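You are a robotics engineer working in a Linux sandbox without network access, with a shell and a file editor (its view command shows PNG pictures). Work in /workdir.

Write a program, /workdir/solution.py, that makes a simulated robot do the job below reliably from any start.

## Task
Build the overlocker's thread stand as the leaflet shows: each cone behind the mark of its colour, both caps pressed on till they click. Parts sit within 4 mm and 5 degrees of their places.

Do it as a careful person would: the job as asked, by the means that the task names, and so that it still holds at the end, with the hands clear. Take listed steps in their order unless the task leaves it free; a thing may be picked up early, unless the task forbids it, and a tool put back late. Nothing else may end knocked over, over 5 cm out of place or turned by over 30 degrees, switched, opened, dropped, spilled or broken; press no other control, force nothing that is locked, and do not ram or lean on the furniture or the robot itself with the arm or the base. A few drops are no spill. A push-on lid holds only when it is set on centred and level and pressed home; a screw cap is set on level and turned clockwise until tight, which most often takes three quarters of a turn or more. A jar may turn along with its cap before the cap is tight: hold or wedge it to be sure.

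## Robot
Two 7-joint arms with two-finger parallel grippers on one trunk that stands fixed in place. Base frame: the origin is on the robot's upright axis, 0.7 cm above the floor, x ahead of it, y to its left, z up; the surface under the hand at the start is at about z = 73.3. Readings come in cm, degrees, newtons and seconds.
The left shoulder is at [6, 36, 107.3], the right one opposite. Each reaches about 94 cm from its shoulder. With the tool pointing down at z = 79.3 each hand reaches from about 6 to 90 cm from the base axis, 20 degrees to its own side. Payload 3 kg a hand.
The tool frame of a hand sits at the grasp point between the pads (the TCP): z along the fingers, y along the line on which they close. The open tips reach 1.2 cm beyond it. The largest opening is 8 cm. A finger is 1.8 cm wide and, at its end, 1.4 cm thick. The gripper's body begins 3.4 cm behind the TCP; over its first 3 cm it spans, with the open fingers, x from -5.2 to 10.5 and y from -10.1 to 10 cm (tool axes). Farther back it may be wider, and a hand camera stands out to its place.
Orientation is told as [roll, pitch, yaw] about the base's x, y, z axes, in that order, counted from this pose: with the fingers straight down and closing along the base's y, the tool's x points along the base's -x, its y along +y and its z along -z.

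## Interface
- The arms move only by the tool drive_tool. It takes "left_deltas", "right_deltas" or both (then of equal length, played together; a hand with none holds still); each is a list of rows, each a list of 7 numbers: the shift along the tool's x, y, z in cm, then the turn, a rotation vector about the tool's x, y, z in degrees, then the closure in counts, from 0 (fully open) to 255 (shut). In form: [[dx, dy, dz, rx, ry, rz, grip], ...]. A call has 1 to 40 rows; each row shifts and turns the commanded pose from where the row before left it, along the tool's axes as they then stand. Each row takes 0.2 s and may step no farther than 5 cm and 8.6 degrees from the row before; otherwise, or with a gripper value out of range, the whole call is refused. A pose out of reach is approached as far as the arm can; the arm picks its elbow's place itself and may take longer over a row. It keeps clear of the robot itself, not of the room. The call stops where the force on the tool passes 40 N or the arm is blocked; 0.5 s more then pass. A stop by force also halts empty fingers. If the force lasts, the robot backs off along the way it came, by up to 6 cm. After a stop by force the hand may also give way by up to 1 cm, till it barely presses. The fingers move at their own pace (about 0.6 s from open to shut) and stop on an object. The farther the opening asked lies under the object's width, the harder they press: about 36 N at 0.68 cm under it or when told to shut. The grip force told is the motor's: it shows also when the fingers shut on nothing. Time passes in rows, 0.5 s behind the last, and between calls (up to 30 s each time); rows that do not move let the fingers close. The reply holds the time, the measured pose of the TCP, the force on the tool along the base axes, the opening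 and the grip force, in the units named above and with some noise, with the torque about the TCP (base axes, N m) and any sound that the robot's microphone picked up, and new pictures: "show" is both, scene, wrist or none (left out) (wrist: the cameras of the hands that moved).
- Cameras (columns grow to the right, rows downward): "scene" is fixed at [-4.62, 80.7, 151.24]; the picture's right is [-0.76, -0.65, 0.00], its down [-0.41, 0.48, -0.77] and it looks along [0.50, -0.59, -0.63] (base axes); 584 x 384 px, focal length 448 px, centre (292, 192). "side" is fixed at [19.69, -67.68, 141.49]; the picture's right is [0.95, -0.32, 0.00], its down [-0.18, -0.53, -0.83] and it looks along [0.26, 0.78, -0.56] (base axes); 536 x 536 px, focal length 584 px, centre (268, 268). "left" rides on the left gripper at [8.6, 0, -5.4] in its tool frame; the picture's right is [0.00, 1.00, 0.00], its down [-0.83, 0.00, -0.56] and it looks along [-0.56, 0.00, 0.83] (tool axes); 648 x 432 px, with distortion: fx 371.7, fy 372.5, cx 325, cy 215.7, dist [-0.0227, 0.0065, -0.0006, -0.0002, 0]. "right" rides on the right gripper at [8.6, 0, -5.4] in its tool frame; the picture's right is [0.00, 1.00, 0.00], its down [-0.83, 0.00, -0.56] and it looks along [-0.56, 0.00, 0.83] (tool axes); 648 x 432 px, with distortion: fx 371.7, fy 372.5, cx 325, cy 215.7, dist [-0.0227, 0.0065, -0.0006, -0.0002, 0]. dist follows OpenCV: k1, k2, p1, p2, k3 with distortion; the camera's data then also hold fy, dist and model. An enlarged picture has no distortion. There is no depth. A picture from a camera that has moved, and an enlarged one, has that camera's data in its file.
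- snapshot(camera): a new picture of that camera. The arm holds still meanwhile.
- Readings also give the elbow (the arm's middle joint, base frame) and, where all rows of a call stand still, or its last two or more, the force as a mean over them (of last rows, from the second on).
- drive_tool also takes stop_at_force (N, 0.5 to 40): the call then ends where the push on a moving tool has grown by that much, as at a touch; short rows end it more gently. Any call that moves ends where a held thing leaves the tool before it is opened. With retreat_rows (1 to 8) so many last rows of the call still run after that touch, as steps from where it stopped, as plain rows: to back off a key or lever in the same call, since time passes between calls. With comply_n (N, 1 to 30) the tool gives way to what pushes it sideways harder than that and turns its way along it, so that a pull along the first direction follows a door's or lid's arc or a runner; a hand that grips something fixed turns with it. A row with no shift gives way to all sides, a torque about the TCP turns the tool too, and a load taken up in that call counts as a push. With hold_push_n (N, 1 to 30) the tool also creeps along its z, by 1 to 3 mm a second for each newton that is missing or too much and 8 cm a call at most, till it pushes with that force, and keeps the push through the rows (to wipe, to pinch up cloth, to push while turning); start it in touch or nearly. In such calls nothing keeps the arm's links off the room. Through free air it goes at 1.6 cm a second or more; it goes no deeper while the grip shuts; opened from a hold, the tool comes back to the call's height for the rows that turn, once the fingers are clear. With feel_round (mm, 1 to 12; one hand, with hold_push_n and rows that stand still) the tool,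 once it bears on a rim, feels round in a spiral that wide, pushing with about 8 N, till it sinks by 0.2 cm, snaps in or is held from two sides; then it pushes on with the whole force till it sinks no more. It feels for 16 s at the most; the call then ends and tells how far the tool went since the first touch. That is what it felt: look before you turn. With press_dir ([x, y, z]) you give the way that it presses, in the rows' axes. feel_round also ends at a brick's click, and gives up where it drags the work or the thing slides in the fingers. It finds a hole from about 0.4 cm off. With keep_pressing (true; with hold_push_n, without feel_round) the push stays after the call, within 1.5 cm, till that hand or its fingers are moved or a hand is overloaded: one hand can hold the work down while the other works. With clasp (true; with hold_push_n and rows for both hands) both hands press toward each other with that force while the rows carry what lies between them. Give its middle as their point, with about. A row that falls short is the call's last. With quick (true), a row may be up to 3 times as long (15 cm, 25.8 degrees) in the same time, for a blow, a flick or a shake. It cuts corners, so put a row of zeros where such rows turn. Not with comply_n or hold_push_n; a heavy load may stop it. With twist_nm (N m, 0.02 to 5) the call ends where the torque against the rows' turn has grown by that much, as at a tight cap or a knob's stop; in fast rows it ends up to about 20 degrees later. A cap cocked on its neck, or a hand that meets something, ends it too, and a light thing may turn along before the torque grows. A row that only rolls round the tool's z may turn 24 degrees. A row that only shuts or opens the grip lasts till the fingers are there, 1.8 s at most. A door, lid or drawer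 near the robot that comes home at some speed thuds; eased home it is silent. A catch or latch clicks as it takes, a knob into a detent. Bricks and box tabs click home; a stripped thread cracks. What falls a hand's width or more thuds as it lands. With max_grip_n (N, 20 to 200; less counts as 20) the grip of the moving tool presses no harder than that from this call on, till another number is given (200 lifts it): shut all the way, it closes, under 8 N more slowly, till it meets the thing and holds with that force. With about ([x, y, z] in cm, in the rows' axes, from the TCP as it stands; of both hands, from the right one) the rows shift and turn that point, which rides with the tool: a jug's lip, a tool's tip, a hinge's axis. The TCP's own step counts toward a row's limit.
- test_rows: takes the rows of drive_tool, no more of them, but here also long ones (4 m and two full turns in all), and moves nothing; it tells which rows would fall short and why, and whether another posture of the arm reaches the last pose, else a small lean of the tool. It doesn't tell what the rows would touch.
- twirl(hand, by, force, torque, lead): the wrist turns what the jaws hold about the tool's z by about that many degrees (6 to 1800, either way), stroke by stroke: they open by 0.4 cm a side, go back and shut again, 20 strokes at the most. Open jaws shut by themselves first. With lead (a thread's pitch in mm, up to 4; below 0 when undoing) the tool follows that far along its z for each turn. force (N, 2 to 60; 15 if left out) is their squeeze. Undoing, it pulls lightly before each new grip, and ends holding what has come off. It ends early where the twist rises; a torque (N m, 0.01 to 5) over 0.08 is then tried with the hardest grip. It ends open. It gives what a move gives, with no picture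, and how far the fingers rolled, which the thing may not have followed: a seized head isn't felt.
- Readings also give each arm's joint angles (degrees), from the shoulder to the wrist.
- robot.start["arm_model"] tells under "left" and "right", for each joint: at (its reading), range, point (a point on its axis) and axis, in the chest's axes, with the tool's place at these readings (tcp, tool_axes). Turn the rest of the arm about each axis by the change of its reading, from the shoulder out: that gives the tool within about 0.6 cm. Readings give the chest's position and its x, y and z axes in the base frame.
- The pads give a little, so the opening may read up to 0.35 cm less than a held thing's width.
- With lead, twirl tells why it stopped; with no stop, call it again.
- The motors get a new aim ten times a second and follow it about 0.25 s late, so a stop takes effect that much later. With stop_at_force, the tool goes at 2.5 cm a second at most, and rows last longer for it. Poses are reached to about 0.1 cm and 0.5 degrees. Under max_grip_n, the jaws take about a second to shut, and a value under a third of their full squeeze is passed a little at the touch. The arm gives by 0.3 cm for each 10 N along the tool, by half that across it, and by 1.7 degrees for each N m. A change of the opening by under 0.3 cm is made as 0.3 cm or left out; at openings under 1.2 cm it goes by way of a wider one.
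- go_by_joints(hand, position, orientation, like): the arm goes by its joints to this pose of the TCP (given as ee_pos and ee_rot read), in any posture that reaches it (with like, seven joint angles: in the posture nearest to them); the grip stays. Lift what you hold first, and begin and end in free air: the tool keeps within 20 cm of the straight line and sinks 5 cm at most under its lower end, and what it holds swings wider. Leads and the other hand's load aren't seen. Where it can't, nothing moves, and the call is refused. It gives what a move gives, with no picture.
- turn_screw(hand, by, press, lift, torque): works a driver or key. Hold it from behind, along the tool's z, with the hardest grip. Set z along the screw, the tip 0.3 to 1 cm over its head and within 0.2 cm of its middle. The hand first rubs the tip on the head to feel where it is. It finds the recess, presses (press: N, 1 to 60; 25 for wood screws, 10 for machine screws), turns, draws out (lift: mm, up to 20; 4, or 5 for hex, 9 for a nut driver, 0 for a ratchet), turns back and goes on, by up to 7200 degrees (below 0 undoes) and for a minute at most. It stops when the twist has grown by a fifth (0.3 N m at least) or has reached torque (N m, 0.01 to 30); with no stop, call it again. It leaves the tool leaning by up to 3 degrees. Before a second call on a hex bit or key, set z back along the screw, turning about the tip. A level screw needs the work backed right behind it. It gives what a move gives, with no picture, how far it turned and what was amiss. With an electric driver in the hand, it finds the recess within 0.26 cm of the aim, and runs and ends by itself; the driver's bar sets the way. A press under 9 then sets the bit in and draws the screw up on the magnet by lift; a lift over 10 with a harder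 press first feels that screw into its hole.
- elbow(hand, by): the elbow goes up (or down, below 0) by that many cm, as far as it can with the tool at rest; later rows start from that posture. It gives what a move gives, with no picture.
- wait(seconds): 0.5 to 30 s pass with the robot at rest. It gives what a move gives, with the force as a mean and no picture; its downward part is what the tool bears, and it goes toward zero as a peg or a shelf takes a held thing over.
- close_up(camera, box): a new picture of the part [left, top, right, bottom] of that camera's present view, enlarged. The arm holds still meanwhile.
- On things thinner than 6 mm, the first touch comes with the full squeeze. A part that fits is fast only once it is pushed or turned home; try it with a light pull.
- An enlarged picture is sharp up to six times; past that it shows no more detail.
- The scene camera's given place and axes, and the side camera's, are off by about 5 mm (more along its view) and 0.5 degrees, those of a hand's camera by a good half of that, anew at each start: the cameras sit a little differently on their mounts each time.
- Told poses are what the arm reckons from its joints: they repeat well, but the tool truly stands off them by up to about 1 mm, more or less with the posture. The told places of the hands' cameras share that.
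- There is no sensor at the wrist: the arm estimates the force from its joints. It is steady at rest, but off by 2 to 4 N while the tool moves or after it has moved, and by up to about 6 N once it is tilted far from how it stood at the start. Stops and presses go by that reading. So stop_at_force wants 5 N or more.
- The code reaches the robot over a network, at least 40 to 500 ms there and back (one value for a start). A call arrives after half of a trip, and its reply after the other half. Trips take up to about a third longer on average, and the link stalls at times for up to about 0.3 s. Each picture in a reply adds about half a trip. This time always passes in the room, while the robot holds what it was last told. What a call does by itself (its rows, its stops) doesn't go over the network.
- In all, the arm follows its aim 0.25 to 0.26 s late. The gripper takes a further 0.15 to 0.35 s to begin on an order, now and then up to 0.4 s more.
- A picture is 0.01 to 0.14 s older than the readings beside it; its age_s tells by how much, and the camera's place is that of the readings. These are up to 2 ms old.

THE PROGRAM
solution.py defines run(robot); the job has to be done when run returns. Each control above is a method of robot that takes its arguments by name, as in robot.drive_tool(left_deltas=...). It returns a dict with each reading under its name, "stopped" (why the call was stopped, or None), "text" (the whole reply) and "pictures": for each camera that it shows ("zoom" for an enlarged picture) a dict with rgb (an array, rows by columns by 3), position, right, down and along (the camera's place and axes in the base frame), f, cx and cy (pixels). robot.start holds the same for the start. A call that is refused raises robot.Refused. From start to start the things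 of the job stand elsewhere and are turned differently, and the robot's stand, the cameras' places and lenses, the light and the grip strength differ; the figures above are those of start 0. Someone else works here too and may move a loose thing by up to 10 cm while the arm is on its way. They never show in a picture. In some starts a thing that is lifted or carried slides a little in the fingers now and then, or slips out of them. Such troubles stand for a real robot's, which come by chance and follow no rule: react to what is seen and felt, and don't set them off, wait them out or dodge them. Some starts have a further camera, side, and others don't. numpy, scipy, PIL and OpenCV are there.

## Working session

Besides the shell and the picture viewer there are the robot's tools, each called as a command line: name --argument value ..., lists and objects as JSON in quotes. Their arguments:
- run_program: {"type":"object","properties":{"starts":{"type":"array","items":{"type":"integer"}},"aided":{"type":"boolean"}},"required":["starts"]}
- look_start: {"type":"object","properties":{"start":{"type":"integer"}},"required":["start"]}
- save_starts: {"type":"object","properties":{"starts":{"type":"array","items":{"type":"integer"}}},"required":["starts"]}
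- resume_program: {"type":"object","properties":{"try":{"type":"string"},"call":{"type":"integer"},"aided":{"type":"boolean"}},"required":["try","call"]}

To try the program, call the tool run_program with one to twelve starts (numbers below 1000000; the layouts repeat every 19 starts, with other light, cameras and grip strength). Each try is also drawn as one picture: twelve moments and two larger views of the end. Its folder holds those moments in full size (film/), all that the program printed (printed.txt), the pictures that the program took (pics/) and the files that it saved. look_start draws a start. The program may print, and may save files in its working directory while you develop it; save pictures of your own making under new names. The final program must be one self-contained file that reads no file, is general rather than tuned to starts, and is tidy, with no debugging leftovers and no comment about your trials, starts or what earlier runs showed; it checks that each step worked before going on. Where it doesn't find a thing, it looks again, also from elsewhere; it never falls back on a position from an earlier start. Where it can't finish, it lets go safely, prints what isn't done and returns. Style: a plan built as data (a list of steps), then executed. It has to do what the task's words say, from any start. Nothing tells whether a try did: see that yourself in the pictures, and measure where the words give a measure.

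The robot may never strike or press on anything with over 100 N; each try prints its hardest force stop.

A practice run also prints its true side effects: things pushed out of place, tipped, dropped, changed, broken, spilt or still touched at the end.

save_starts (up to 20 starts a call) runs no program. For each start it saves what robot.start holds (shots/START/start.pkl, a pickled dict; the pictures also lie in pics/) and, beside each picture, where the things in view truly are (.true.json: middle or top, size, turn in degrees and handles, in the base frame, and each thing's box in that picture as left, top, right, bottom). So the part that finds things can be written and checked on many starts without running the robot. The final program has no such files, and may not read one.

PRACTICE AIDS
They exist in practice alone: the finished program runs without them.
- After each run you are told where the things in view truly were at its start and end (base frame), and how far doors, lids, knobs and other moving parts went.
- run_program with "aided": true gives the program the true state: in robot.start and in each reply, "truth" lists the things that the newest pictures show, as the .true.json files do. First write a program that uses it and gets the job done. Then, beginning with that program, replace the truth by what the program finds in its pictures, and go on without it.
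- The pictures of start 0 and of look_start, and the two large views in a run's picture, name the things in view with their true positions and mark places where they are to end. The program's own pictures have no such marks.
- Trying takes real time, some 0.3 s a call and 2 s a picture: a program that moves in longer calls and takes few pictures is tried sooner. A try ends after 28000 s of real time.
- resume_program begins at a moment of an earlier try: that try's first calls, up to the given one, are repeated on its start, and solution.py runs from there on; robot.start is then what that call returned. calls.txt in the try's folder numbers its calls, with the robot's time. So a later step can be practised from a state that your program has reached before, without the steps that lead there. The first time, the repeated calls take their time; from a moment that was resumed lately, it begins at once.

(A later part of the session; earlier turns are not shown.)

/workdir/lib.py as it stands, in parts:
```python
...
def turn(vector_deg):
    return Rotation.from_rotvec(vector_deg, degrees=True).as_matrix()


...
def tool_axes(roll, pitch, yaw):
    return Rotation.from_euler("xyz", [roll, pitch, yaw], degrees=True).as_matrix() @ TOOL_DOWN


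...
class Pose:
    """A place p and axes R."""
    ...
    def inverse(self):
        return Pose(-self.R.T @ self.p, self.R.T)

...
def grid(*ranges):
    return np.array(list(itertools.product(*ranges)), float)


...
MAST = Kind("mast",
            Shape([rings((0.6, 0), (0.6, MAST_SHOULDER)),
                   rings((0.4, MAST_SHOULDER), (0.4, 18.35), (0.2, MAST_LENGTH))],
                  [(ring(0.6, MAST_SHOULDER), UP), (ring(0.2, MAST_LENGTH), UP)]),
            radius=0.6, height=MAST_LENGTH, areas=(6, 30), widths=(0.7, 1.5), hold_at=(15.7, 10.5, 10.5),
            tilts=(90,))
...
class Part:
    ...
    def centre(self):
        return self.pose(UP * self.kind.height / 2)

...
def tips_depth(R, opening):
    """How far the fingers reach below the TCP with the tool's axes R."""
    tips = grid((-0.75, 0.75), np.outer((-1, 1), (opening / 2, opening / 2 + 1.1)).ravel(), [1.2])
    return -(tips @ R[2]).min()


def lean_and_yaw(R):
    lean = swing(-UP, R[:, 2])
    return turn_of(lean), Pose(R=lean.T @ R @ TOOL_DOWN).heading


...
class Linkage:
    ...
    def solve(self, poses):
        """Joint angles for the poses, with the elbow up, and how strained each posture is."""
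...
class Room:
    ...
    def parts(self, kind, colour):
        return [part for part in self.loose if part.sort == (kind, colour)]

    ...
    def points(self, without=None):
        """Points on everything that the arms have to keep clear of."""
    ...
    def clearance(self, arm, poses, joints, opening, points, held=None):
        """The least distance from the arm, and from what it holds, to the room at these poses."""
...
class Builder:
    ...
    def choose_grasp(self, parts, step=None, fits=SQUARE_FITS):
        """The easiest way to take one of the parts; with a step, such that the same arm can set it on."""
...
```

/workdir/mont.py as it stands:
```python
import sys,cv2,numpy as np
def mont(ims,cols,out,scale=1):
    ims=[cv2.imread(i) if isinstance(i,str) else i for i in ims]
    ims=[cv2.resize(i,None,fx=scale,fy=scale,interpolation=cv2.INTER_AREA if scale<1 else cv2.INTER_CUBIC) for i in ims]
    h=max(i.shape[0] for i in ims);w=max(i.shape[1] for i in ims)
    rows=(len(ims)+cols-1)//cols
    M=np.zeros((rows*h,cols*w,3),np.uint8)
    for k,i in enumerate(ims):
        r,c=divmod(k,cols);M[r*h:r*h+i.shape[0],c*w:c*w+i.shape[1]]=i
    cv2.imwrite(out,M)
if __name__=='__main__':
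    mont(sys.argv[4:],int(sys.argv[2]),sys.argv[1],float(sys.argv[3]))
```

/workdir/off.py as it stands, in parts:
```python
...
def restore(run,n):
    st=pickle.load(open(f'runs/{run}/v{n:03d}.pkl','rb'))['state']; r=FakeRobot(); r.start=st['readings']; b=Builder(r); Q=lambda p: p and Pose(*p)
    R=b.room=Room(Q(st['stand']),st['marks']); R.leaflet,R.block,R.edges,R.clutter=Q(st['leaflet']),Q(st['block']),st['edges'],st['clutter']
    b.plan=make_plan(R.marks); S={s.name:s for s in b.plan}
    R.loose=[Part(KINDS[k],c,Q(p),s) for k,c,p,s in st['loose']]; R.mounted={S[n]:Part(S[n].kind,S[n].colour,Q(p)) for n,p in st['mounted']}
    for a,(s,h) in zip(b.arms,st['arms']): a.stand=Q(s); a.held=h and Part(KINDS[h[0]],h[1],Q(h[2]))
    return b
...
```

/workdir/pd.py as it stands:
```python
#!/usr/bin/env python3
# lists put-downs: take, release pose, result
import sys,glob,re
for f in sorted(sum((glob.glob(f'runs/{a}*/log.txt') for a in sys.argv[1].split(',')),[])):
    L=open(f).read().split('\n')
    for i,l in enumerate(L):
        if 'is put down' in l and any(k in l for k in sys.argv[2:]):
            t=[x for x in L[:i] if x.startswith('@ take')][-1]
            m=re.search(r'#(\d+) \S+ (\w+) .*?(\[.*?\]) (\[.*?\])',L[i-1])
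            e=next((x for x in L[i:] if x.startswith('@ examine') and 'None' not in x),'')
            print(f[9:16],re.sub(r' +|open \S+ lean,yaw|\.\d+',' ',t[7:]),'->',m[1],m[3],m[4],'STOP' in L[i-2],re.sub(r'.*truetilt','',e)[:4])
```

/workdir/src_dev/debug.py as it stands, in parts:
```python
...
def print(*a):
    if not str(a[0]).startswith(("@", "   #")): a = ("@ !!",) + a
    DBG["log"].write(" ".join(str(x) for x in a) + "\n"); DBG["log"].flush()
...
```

```bash
cd /workdir && cat > t34.py <<'EOF'
from off import *
import sys
for s,near in ((9,[79.6,-8]),(10,[89,-11.7]),(11,[87.1,-13.5])):
    b=restore(f'015_start{s}',38); room=b.room
    part=min(room.loose,key=lambda p:norm(p.centre[:2]-near)); arm=b.arms[1]; k=part.kind
    print(s,k.name,room.stand.inverse()(part.centre))
    op=2*k.radius+1.5
    G=grid((-15,-10,-5,0,5,10,15),range(-35,71,5),range(0,360,10)); poses=[]
    for r,p,y in G:
        R=tool_axes(0,0,y)@turn([r,0,0])@turn([0,p,0]); z=max(room.table_z+k.hold_at[0],room.table_z+tips_depth(R,op)+.17)
        poses.append(Pose([*part.centre[:2],z],R))
    J,S=arm.linkage.solve(poses); ok=np.flatnonzero(np.isfinite(S))
    masts=room.parts(MAST,'steel'); loose=list(room.loose)
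    for gone in ([0],[1],[0,1]):
        room.loose=[p for p in loose if p not in [masts[i] for i in gone]]; pts=room.points(part)
        gaps=np.array([room.clearance(arm,[poses[i]],J[i][None],op,pts) for i in ok])
        print(' without',gone,'reachable',len(ok),'clear',(gaps>.2).sum())
        for roll in (0,5,10,15):
            m=np.flatnonzero(abs(G[ok,0])==roll)
            for j in m[np.argsort(-gaps[m])][:1]: print('   ',G[ok[j]],round(gaps[j],2),J[ok[j]].round(),round(S[ok[j]],1))
    room.loose=loose
    for m in masts:
        for a in b.arms:
            bb=b.arms; b.arms=[a]; g=b.choose_grasp([m]); b.arms=bb; print('  mast',room.stand.inverse()(m.centre)[1].round(),a.side,g and (round(g.cost,1),lean_and_yaw(g.tool.R)))
EOF
python3 t34.py; ./pd.py 013 mast 2>&1 | tail -20; grep -h "take.*mast.*tilt 90" runs/01[0-3]*/log.txt | cut -c1-150
```

```text
9 dish [ 14.95 -30.98  -0.8 ]
 without [0] reachable 2369 clear 15
    [  0. -20. 290.] 0.55 [ 25.  75.  -0.  44. -22.  65. 105.] 2.3
    [ 5. 15. 90.] 0.35 [ 24.  74.  -0.  45. -18.  64. -57.] 2.1
    [10. 15. 70.] 0.73 [ 25.  78.  -0.  37. -19.  70. -37.] 4.3
    [-15.  -5. 210.] 1.35 [  24.   77.   -0.   38.  -16.   69. -179.] 3.9
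 without [1] reachable 2369 clear 58
    [  0. -25. 110.] 0.35 [  16.   76.    0.   43.   28.   66. -107.] 2.4
    [ -5. -25. 100.] 0.93 [ 16.  76.   0.  43.  28.  67. -96.] 2.6
    [ 10.  45. 270.] 0.86 [12. 73.  0. 51. 52. 66. 79.] 1.2
    [ 15. -15. 160.] 1.1 [  16.   77.    0.   39.   22.   70. -154.] 3.7
 without [0, 1] reachable 2369 clear 736
    [ 0.  0. 40.] 2.29 [ 21.  72.  -0.  49.  -0.  59. -19.] 1.1
    [  5.   0. 220.] 3.05 [  20.   74.    0.   45.    5.   63. -202.] 3.2
    [ 10.   0. 220.] 3.7 [  19.   78.    0.   37.   10.   69. -205.] 6.4
    [-15.   0.  30.] 3.13 [ 18.  76.   0.  40.  16.  68. -19.] 3.3
  mast -28.0 left (np.float64(4.4), (array([0., 0., 0.]), -30.00000000000001))
  mast -28.0 right (np.float64(3.7), (array([0., 0., 0.]), 59.99999999999997))
  mast -34.0 left (np.float64(5.9), (array([-18.39, -15.43,   0.  ]), -49.99999997501416))
  mast -34.0 right (np.float64(4.4), (array([0., 0., 0.]), 59.99999999999997))
10 adapter [ 23.16 -23.14   0.2 ]
 without [0] reachable 529 clear 0
    [  0.  45. 150.] -2.25 [ 20.  82.  -0.  38. -54.  42. -93.] 4.4
    [ -5.  70. 240.] -0.75 [11. 80.  0. 47. 99. 44. 53.] 6.1
    [-10.  60. 250.] 0.15 [11. 82.  0. 40. 79. 46. 61.] 5.5
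    [-15.  60. 250.] -0.1 [11. 80.  0. 44. 82. 43. 53.] 4.9
 without [1] reachable 529 clear 0
    [  0. -35.  40.] -0.85 [ 16.  76.   0.  50.  33.  25. -51.] 1.0
    [  5. -35.  40.] -0.22 [ 17.  75.   0.  53.  28.  20. -48.] 0.6
    [ 10. -35.  50.] -0.25 [ 17.  75.   0.  52.  33.  21. -64.] 0.7
    [ 15. -35.  50.] 0.12 [ 17.  75.   0.  55.  29.  15. -63.] 0.4
 without [0, 1] reachable 529 clear 53
    [  0. -30.  50.] 0.91 [ 14.  81.   0.  37.  27.  39. -53.] 4.2
    [ -5.  40. 240.] 2.69 [14. 78.  0. 45. 48. 34. 97.] 2.2
    [-10.  40. 240.] 2.18 [15. 76.  0. 49. 50. 28. 92.] 1.4
    [ 15. -20.  70.] 2.49 [ 15.  81.   0.  38.  13.  38. -66.] 4.1
  mast -34.0 left (np.float64(9.9), (array([-29.44, -17.  ,   0.  ]), -59.9999999673127))
  mast -34.0 right (np.float64(4.4), (array([0., 0., 0.]), 49.999999999999936))
  mast -28.0 left (np.float64(5.3), (array([-12.  , -20.78,   0.  ]), -29.999999972816795))
  mast -28.0 right (np.float64(3.7), (array([0., 0., 0.]), 49.999999999999936))
11 dish [ 16.02 -37.65  -0.8 ]
 without [0] reachable 923 clear 100
    [  0.  25. 180.] 1.38 [  16.   74.   -0.   54.  -14.   28. -153.] 0.4
    [  5.  25. 180.] 1.52 [  16.   73.   -0.   57.   -5.   25. -159.] 0.2
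    [-10. -25.  40.] 1.58 [ 13.  78.   0.  43.  29.  44. -43.] 2.6
    [ 15.  20. 140.] 1.94 [  16.   73.   -0.   54.  -17.   30. -108.] 0.4
 without [1] reachable 923 clear 1
    [  0.  20. 200.] -0.65 [  15.   76.    0.   48.    3.   35. -186.] 1.3
    [ -5. -25.  20.] -0.04 [ 15.  73.   0.  55.  14.  27. -15.] 0.3
    [ 10.  25. 190.] 0.23 [  15.   72.    0.   57.   16.   25. -185.] 0.2
    [ 15.  25. 180.] 0.19 [  16.   71.    0.   60.   17.   22. -176.] 0.0
 without [0, 1] reachable 923 clear 333
    [  0. -20.  30.] 2.17 [ 15.  77.   0.  47.   8.  37. -21.] 1.6
    [  5.  15. 190.] 2.5 [  15.   81.    0.   36.    5.   47. -177.] 4.5
    [ 10.  15. 190.] 2.8 [  14.   80.    0.   39.   12.   46. -181.] 3.8
    [ 15.   5. 140.] 2.99 [  15.   80.    0.   37.    6.   47. -128.] 4.2
  mast -34.0 left (np.float64(6.6), (array([-18.39, -15.43,   0.  ]), -49.99999997501416))
  mast -34.0 right (np.float64(4.4), (array([0., 0., 0.]), 59.99999999999997))
  mast -28.0 left (np.float64(4.8), (array([ -6.  , -10.39,   0.  ]), -29.999999986558546))
  mast -28.0 right (np.float64(3.7), (array([0., 0., 0.]), 59.99999999999997))
start63 right mast [57  2  76 ] tilt 89   [-0. -0. 0.] 127 cost 12  -> 507 [37.7, 10.68, 75.76] [0.2, 1.0, 104.5] False  90'
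@ take left mast [48.63 33.2  74.79] tilt 90 open 2.7 lean,yaw [ -0. -24.   0.] -126 cost 5.4
@ take left mast [35.99 17.21 74.93] tilt 90 open 2.7 lean,yaw [0. 0. 0.] -76 cost 7.2
@ take left mast [53.71 26.91 74.74] tilt 90 open 2.7 lean,yaw [ -0. -24.   0.] -129 cost 4.6
@ take left mast [53.71 26.91 74.74] tilt 90 open 2.7 lean,yaw [ 0. 34.  0.] 51 cost 5.2
```

```bash
cd /workdir && cat src/4_finding.py; cat src/0_head.py
```

```text
# ---------------------------------------------------------------- finding things

def find_stand(view, rough_z):
    """The stand's pose and the colours of its marks, pin by pin, if all four are in the picture."""
    spots = [(colour, view.on_level(blob.mean(0), rough_z))
             for colour in MARK_COLOURS for blob in view.blobs(colour, rough_z, 2.5, 16)]
    length = PIN_Y[0] - PIN_Y[-1]
    for (_, first), (_, last) in itertools.permutations(spots, 2):
        if not 0.7 < norm(first - last) / length < 1.4:
            continue
        wanted = np.linspace(first, last, 4)
        row = [min(spots, key=lambda spot: norm(spot[1] - place)) for place in wanted]
        colours = [colour for colour, _ in row]
        if len(set(colours)) < 4 or norm([place for _, place in row] - wanted, axis=1).max() > 0.6:
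            continue
        middle = view.pose.p + (wanted.mean(0) - view.pose.p) * length / norm(first - last)
        across = np.cross(first - last, UP)
        pose = level(middle, np.degrees(np.arctan2(across[1], across[0]))) * Pose([-MARK_X, 0, 0])
        plate = view.project(pose(grid((-2, -1, 0, 1), span(15, 1), [0])))
        if view.lookup(view.mask("slate"), plate).mean() < 0.3:
            continue
        pose, support = refine(STAND, [view], pose, pose, (2, 2, 2, 0, 0, 3), (5, 3, 2, 2))
        if support > 0.6:
            return pose, colours
    return None, None


def sighting(shape, view, pose, changes, freedom):
    """Where a shape's edges lie in one picture: its points, their pixels, normals and weights."""
    pose, _ = search(shape, [view], pose, pose, changes, 0.15)
    pose, support = refine(shape, [view], pose, pose, freedom, (6, 4, 3, 2, 2))
    points, tangents = shape.edges(view, pose)
    if support < 0.65 or len(points) < 120:
        return None
    pixels, normals = view.normals(pose(points), tangents @ pose.R.T)
    offsets, weights = view.nearest_edges(pixels, normals, 2)
    return points, pixels + offsets[:, None] * normals, normals, weights * (abs(offsets) < 1.2)


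def calibrate(stand, views):
    """Finds the stand and the error of a camera's mount together, from the marks and the open pads."""
    marks = [(view, sighting(STAND, view, stand, grid(span(1.5, 0.15), span(1.5, 0.15), span(1, 0.5), [0], [0], [0]),
                             (2, 2, 2, 0.5, 0.5, 2))) for view in views]
    pads = [(view, sighting(OPEN_PADS, View(view.picture, view.tool, Pose()), view.tool,
                            grid(span(1, 0.15), span(0.7, 0.15), span(1, 0.15), [0], [0], [0]),
                            (1, 1, 1, 0.3, 0.3, 0.3))) for view in views]
    marks, pads = ([pair for pair in pairs if pair[1]] for pairs in (marks, pads))
    expected = np.array([2, 2, 2, 0.1, 0.1, 3, 0.3, 0.3, 0.5, 0.3, 0.3, 0.3])

    def errors(x, view, seen, pose):
        points, targets, normals, weights = seen
        camera = view.told * Pose(x[6:9], turn(x[9:]))
        return ((view.project(pose(points), camera) - targets) * normals).sum(1) * weights

    def misfit(x):
        return np.concatenate([errors(x, view, seen, nudged(stand, stand, x[:6])) for view, seen in marks]
                              + [errors(x, view, seen, view.tool) / 2 for view, seen in pads] + [x / expected])

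    while len(marks) >= 3:
        x = least_squares(misfit, np.zeros(12), x_scale=expected).x
        pose = nudged(stand, stand, x[:6])
        misses = [np.sqrt(np.mean(errors(x, view, seen, pose) ** 2)) for view, seen in marks]
        if max(misses) < 1.0:
            return level(pose.p, pose.heading), Pose(x[6:9], turn(x[9:]))
        marks.pop(int(np.argmax(misses)))
    return None, None


def colour_share(view, kind, colour, pose):
    """How much of the part's place in the picture has its colour, and how much of it is in sight."""
    middle = UP * kind.height / 2
    skin = (kind.shape.pieces or [kind.shape.points])[0][::3] - middle
    pixels = view.project(pose(middle + np.r_[0.85 * skin, 0.55 * skin]))
    shown = view.shows(pixels)
    return (view.lookup(view.mask(colour), pixels) & shown).sum() / max(shown.sum(), 1), shown.mean()


def fit_resting(views, kind, pose, within):
    """Fits a round part that rests like this, somewhere near."""
    frame = Pose(pose(UP * kind.height / 2))
    step = max(within / 8, 0.05)
    pose, _ = search(kind.shape, views, pose, frame, grid(span(within, step), span(within, step), *[[0]] * 4), step)
    spin = 0 if abs(pose.axis[2]) > 0.99 else 10
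    reach = max([3] + [min(10, 0.15 * view.scale(frame.p)) for view in views[:1]])
    return refine(kind.shape, views, pose, Pose(pose(UP * kind.height / 2)), (0.5, 0.5, 0, 0, 0, spin),
                  (reach, 0.7 * reach, 2, 2))


def find_upright(views, kind, colour, table_z, allowed):
    """The round parts of that kind and colour that stand on the table, the surest first."""
    fits = []
    for view in views:
        for blob in view.blobs(colour, table_z + kind.height / 2, *kind.areas):
            middle = view.on_level(blob.mean(0), table_z + kind.height / 2)
            if allowed(middle):
                fits.append(fit_resting([view], kind, Pose([*middle[:2], table_z]), 0.5 + 0.45 * kind.radius)
                            + (view,))
    found = []
    for pose, support, view in fits:
        shares = [share for share, shown in (colour_share(other, kind, colour, pose) for other in views) if shown > 0.6]
        score = support * min(1.0, 0.1 + colour_share(view, kind, colour, pose)[1])
        if score > 0.5 and shares and np.median(shares) > 0.3:
            found.append(Part(kind, colour, pose, score))
    found.sort(key=lambda part: -part.score)
    return [part for n, part in enumerate(found)
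            if all(norm(part.centre - better.centre) > 1.7 * kind.radius for better in found[:n])]


def directions(count):
    """Directions spread evenly over the sphere, straight up and down among them."""
    z, around = np.linspace(1, -1, count), np.arange(count) * np.pi * (3 - np.sqrt(5))
    return np.c_[np.sqrt(1 - z * z) * np.cos(around), np.sqrt(1 - z * z) * np.sin(around), z]


def carve(views, colour, blob, table_z):
    """Points of space that lie in the first picture's blob and have its colour in the other pictures."""
    heights = table_z + np.arange(0.2, 16, 0.2)
    points = views[0].on_level(blob[::len(blob) // 400 + 1], heights[:, None, None]).reshape(-1, 3)
    votes = np.zeros(len(points))
    for view in views[1:]:
        pixels = view.project(points)
        vote = 3 * view.mask(colour) - 1 - 4 * (view.mask("table") | view.mask("slate"))
        votes += view.lookup(vote, pixels) * view.shows(pixels)
    return points[votes >= max(np.sort(votes)[-len(points) // 100] - 1, 2)]


def rough_poses(kind, cloud):
    """Poses in which a part may fill the cloud, the cloud's frame, and shifts to try in that frame."""
    axes = np.linalg.svd(cloud - cloud.mean(0), full_matrices=False)[2].T
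    frame, along = Pose(cloud.mean(0), axes * np.linalg.det(axes)), axes[:, 0]
    if kind is RAIL:
        turns = [turn(along * roll) @ swing([0, 1, 0], along) for roll in range(0, 180, 15)]
    else:
        turns = [swing(UP, axis) for axis in np.r_[[along, -along], directions(0 if kind is MAST else 150)]]
    unseen = abs(np.ptp(kind.shape.points, axis=0).max() - np.ptp(cloud @ along))
    poses = [Pose(frame.p, R) * Pose(-UP * kind.height / 2) for R in turns]
    return poses, frame, grid(span(1.2 + unseen / 2, 0.4), span(1.2, 0.4), span(1.2, 0.4), [0], [0], [0])


def evidence(shape, views, part):
    """How much the pictures speak for the part: the length of its edges that show, less that of the others."""
    total = 0.0
    for view in views:
        points, tangents = shape.edges(view, part.pose, 5000)
        if len(points):
            pixels, normals = view.normals(part.pose(points), tangents @ part.pose.R.T)
            offsets, weights = view.nearest_edges(pixels, normals, 2)
            doubles = cKDTree(pixels).query_ball_point(pixels, 1.3, return_length=True)
            total += ((weights * np.exp(-offsets ** 2) - 0.4) / doubles).sum() / view.scale(part.centre)
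    return total


def settled(views, part, table_z):
    """The freely fitted part, put square on what it rests on if the pictures agree."""
    if part.kind is MAST:
        return part.moved(Pose(-MAST_CORE_RISE * UP))
    if part.kind is RAIL:
        part = part.flipped() if part.tilt > 90 else part
        pose = part.pose.turned(swing(part.pose.axis, UP), part.centre)
        fits = [refine(RAIL.shape, views, pose, pose, (0.3, 0.3, 0.3, 0, 0, 1))]
    else:
        fits = [fit_resting(views, part.kind, Pose([*part.centre[:2], floor]), 0.3)
                for floor in (table_z, table_z + PLATE_THICKNESS) if abs(part.pose.p[2] - floor) < 0.5]
    return next((Part(*part.sort, *fit) for fit in fits if part.tilt < 15 and fit[1] > part.score - 0.1), part)


def fit_any_way(views, kind, colour, blob, table_z):
    """The part that shows as a blob in the first of the pictures, however it lies, or None."""
    cloud, shape, middle = carve(views, colour, blob, table_z), kind.shape, UP * kind.height / 2
    if len(cloud) < 30:
        return None
    if kind is MAST:
        views, shape = [view.hues() for view in views], MAST_CORE
    poses, frame, shifts = rough_poses(kind, cloud)
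    poses = [search(shape, views, pose, frame, shifts, 0.4)[0] for pose in poses]
    shifts = grid(*[span(0.24, 0.12)] * 3, [0], [0], [0])
    rough = sorted((search(shape, views, pose, frame, shifts, 0.15) for pose in poses), key=lambda fit: -fit[1])
    tilts = np.linspace(-60, 60, 5) / max(np.ptp(shape.points, axis=0).max(), 5)
    changes = grid(*[span(0.2, 0.2)] * 3, tilts, *((0,), tilts) if kind is RAIL else (tilts, (0,)))
    parts = []
    for pose in [way for pose, _ in rough[:6] for way in (pose, Part(kind, colour, pose).flipped().pose)]:
        for step in (0.3, 0.15):
            pose, _ = search(shape, views, pose, Pose(pose(middle), pose.R), changes, step)
        fit = refine(shape, views, pose, Pose(pose(middle), pose.R), (0.5, 0.5, 0.5, 8, 8, 2))
        parts.append(Part(kind, colour, *fit))
    part = settled(views, max(parts, key=lambda part: evidence(shape, views, part)), table_z)
    coloured = np.median([colour_share(view, kind, colour, part.pose)[0] for view in views])
    lowest = part.pose(kind.shape.points)[:, 2].min()
    sure = part.score > (0.4 if kind is MAST else 0.52) and coloured > 0.5
    return part if sure and lowest > table_z - 0.5 else None


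def long_way(view, blob, z):
    """The middle, the heading across and the length of a longish patch on the level z."""
    points = view.on_level(blob[::3], z)
    along = np.linalg.svd(points - points.mean(0), full_matrices=False)[2][0]
    reach = (points - points.mean(0)) @ along
    middle = points.mean(0) + along * (reach.max() + reach.min()) / 2
    return middle, np.degrees(np.arctan2(-along[0], along[1])), np.ptp(reach)


def find_bar(views, shape, size, colour, floors, allowed):
    """The best fit of a longish box of that colour that lies on one of the floors, and its score."""
    width, length, height = size
    inside = grid((-0.3 * width, 0.3 * width), span(length / 2 - 0.5, 1.5), [height])
    outside = np.r_[grid((-width / 2 - 2, width / 2 + 2), span(length / 2, length / 4), [height]),
                    grid((-0.5, 0, 0.5), (-length / 2 - 0.8, length / 2 + 0.8), [height])]
    guesses = []
    for view in views:
        for blob in view.blobs(colour, floors[0] + height, 0.1 * width * length, 3 * width * length):
            for floor in floors:
                middle, heading, seen = long_way(view, blob, floor + height)
                if allowed(middle) and 0.25 * length < seen < 1.6 * length:
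                    line = level(middle - UP * height, heading)
                    shifts = grid((-0.6, 0, 0.6), span(abs(length - seen) / 2 + 0.1, 0.7), [0])
                    guesses += [[*place, heading] for place in line(shifts)]
    if not guesses:
        return None, 0.0
    guesses = np.array(guesses)
    scores = colour_match(views, colour, guesses, inside) - colour_match(views, colour, guesses, outside)
    best = None, 0.0
    for floor in floors:
        on_floor = np.where(abs(guesses[:, 2] - floor) < 1e-6, scores, -1)
        if on_floor.max() > 0.35:
            guess = guesses[np.argmax(on_floor)]
            pose = level(guess[:3], guess[3])
            changes = grid(span(0.8, 0.2), span(1.2, 0.2), [0], [0], [0], span(60 / length, 20 / length))
            pose, _ = search(shape, views, pose, pose, changes, 0.2)
            fit = refine(shape, views, pose, pose, (0.5, 0.5, 0.01, 0, 0, 2))
            best = max(best, fit, key=lambda found: found[1])
    return best


def find_leaflet(views, stand, wall_x):
    """The pose of the middle of the leaflet's lower edge, with x to its back."""
    def border(inset, side_inset):
        side = LEAFLET_SIZE[0] / 2 - side_inset
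        points = np.r_[grid([0], span(side, 4), [inset]), grid([0], (-side, side), (2, 4, 6, 8, 10))]
        return LEAFLET_LEAN(points)

    pose, score = stand.shifted(-PLATE_THICKNESS * UP), 0.0
    for xs, ys, headings, play in ((np.arange(5, max(wall_x - 12, 20), 1.2), span(36, 3), span(24, 4), 2.0),
                                   (span(1.5, 0.3), span(4, 0.5), span(3, 1), 0.8)):
        changes = grid(xs, ys, [0], headings)
        places = np.c_[pose(changes[:, :3]), pose.heading + changes[:, 3]]
        scores = colour_match(views, "white", places, border(0.8, play)) \
            * colour_match(views, "table", places, border(-1.0, -play))
        best = places[np.argmax(scores)]
        pose, score = level(best[:3], best[3]), scores.max()
    return refine(LEAFLET, views, pose, pose, (0.5, 0.5, 0, 0, 0, 1), (8, 6, 4, 3, 2))[0] if score > 0.25 else None


"""Builds the overlocker's thread stand: dishes, adapters, cones, masts, guide rail, caps.

The hand cameras are calibrated on the stand's coloured marks. Parts are found by colour and
measured by fitting their outlines: on the table, in the fingers and on their seats.
Units are cm, degrees and newtons.
"""
import copy
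import itertools
from collections import Counter
from contextlib import suppress
from dataclasses import dataclass, replace

import cv2
import numpy as np
from numpy.linalg import norm
from scipy.optimize import least_squares
from scipy.spatial import cKDTree
from scipy.spatial.transform import Rotation
```

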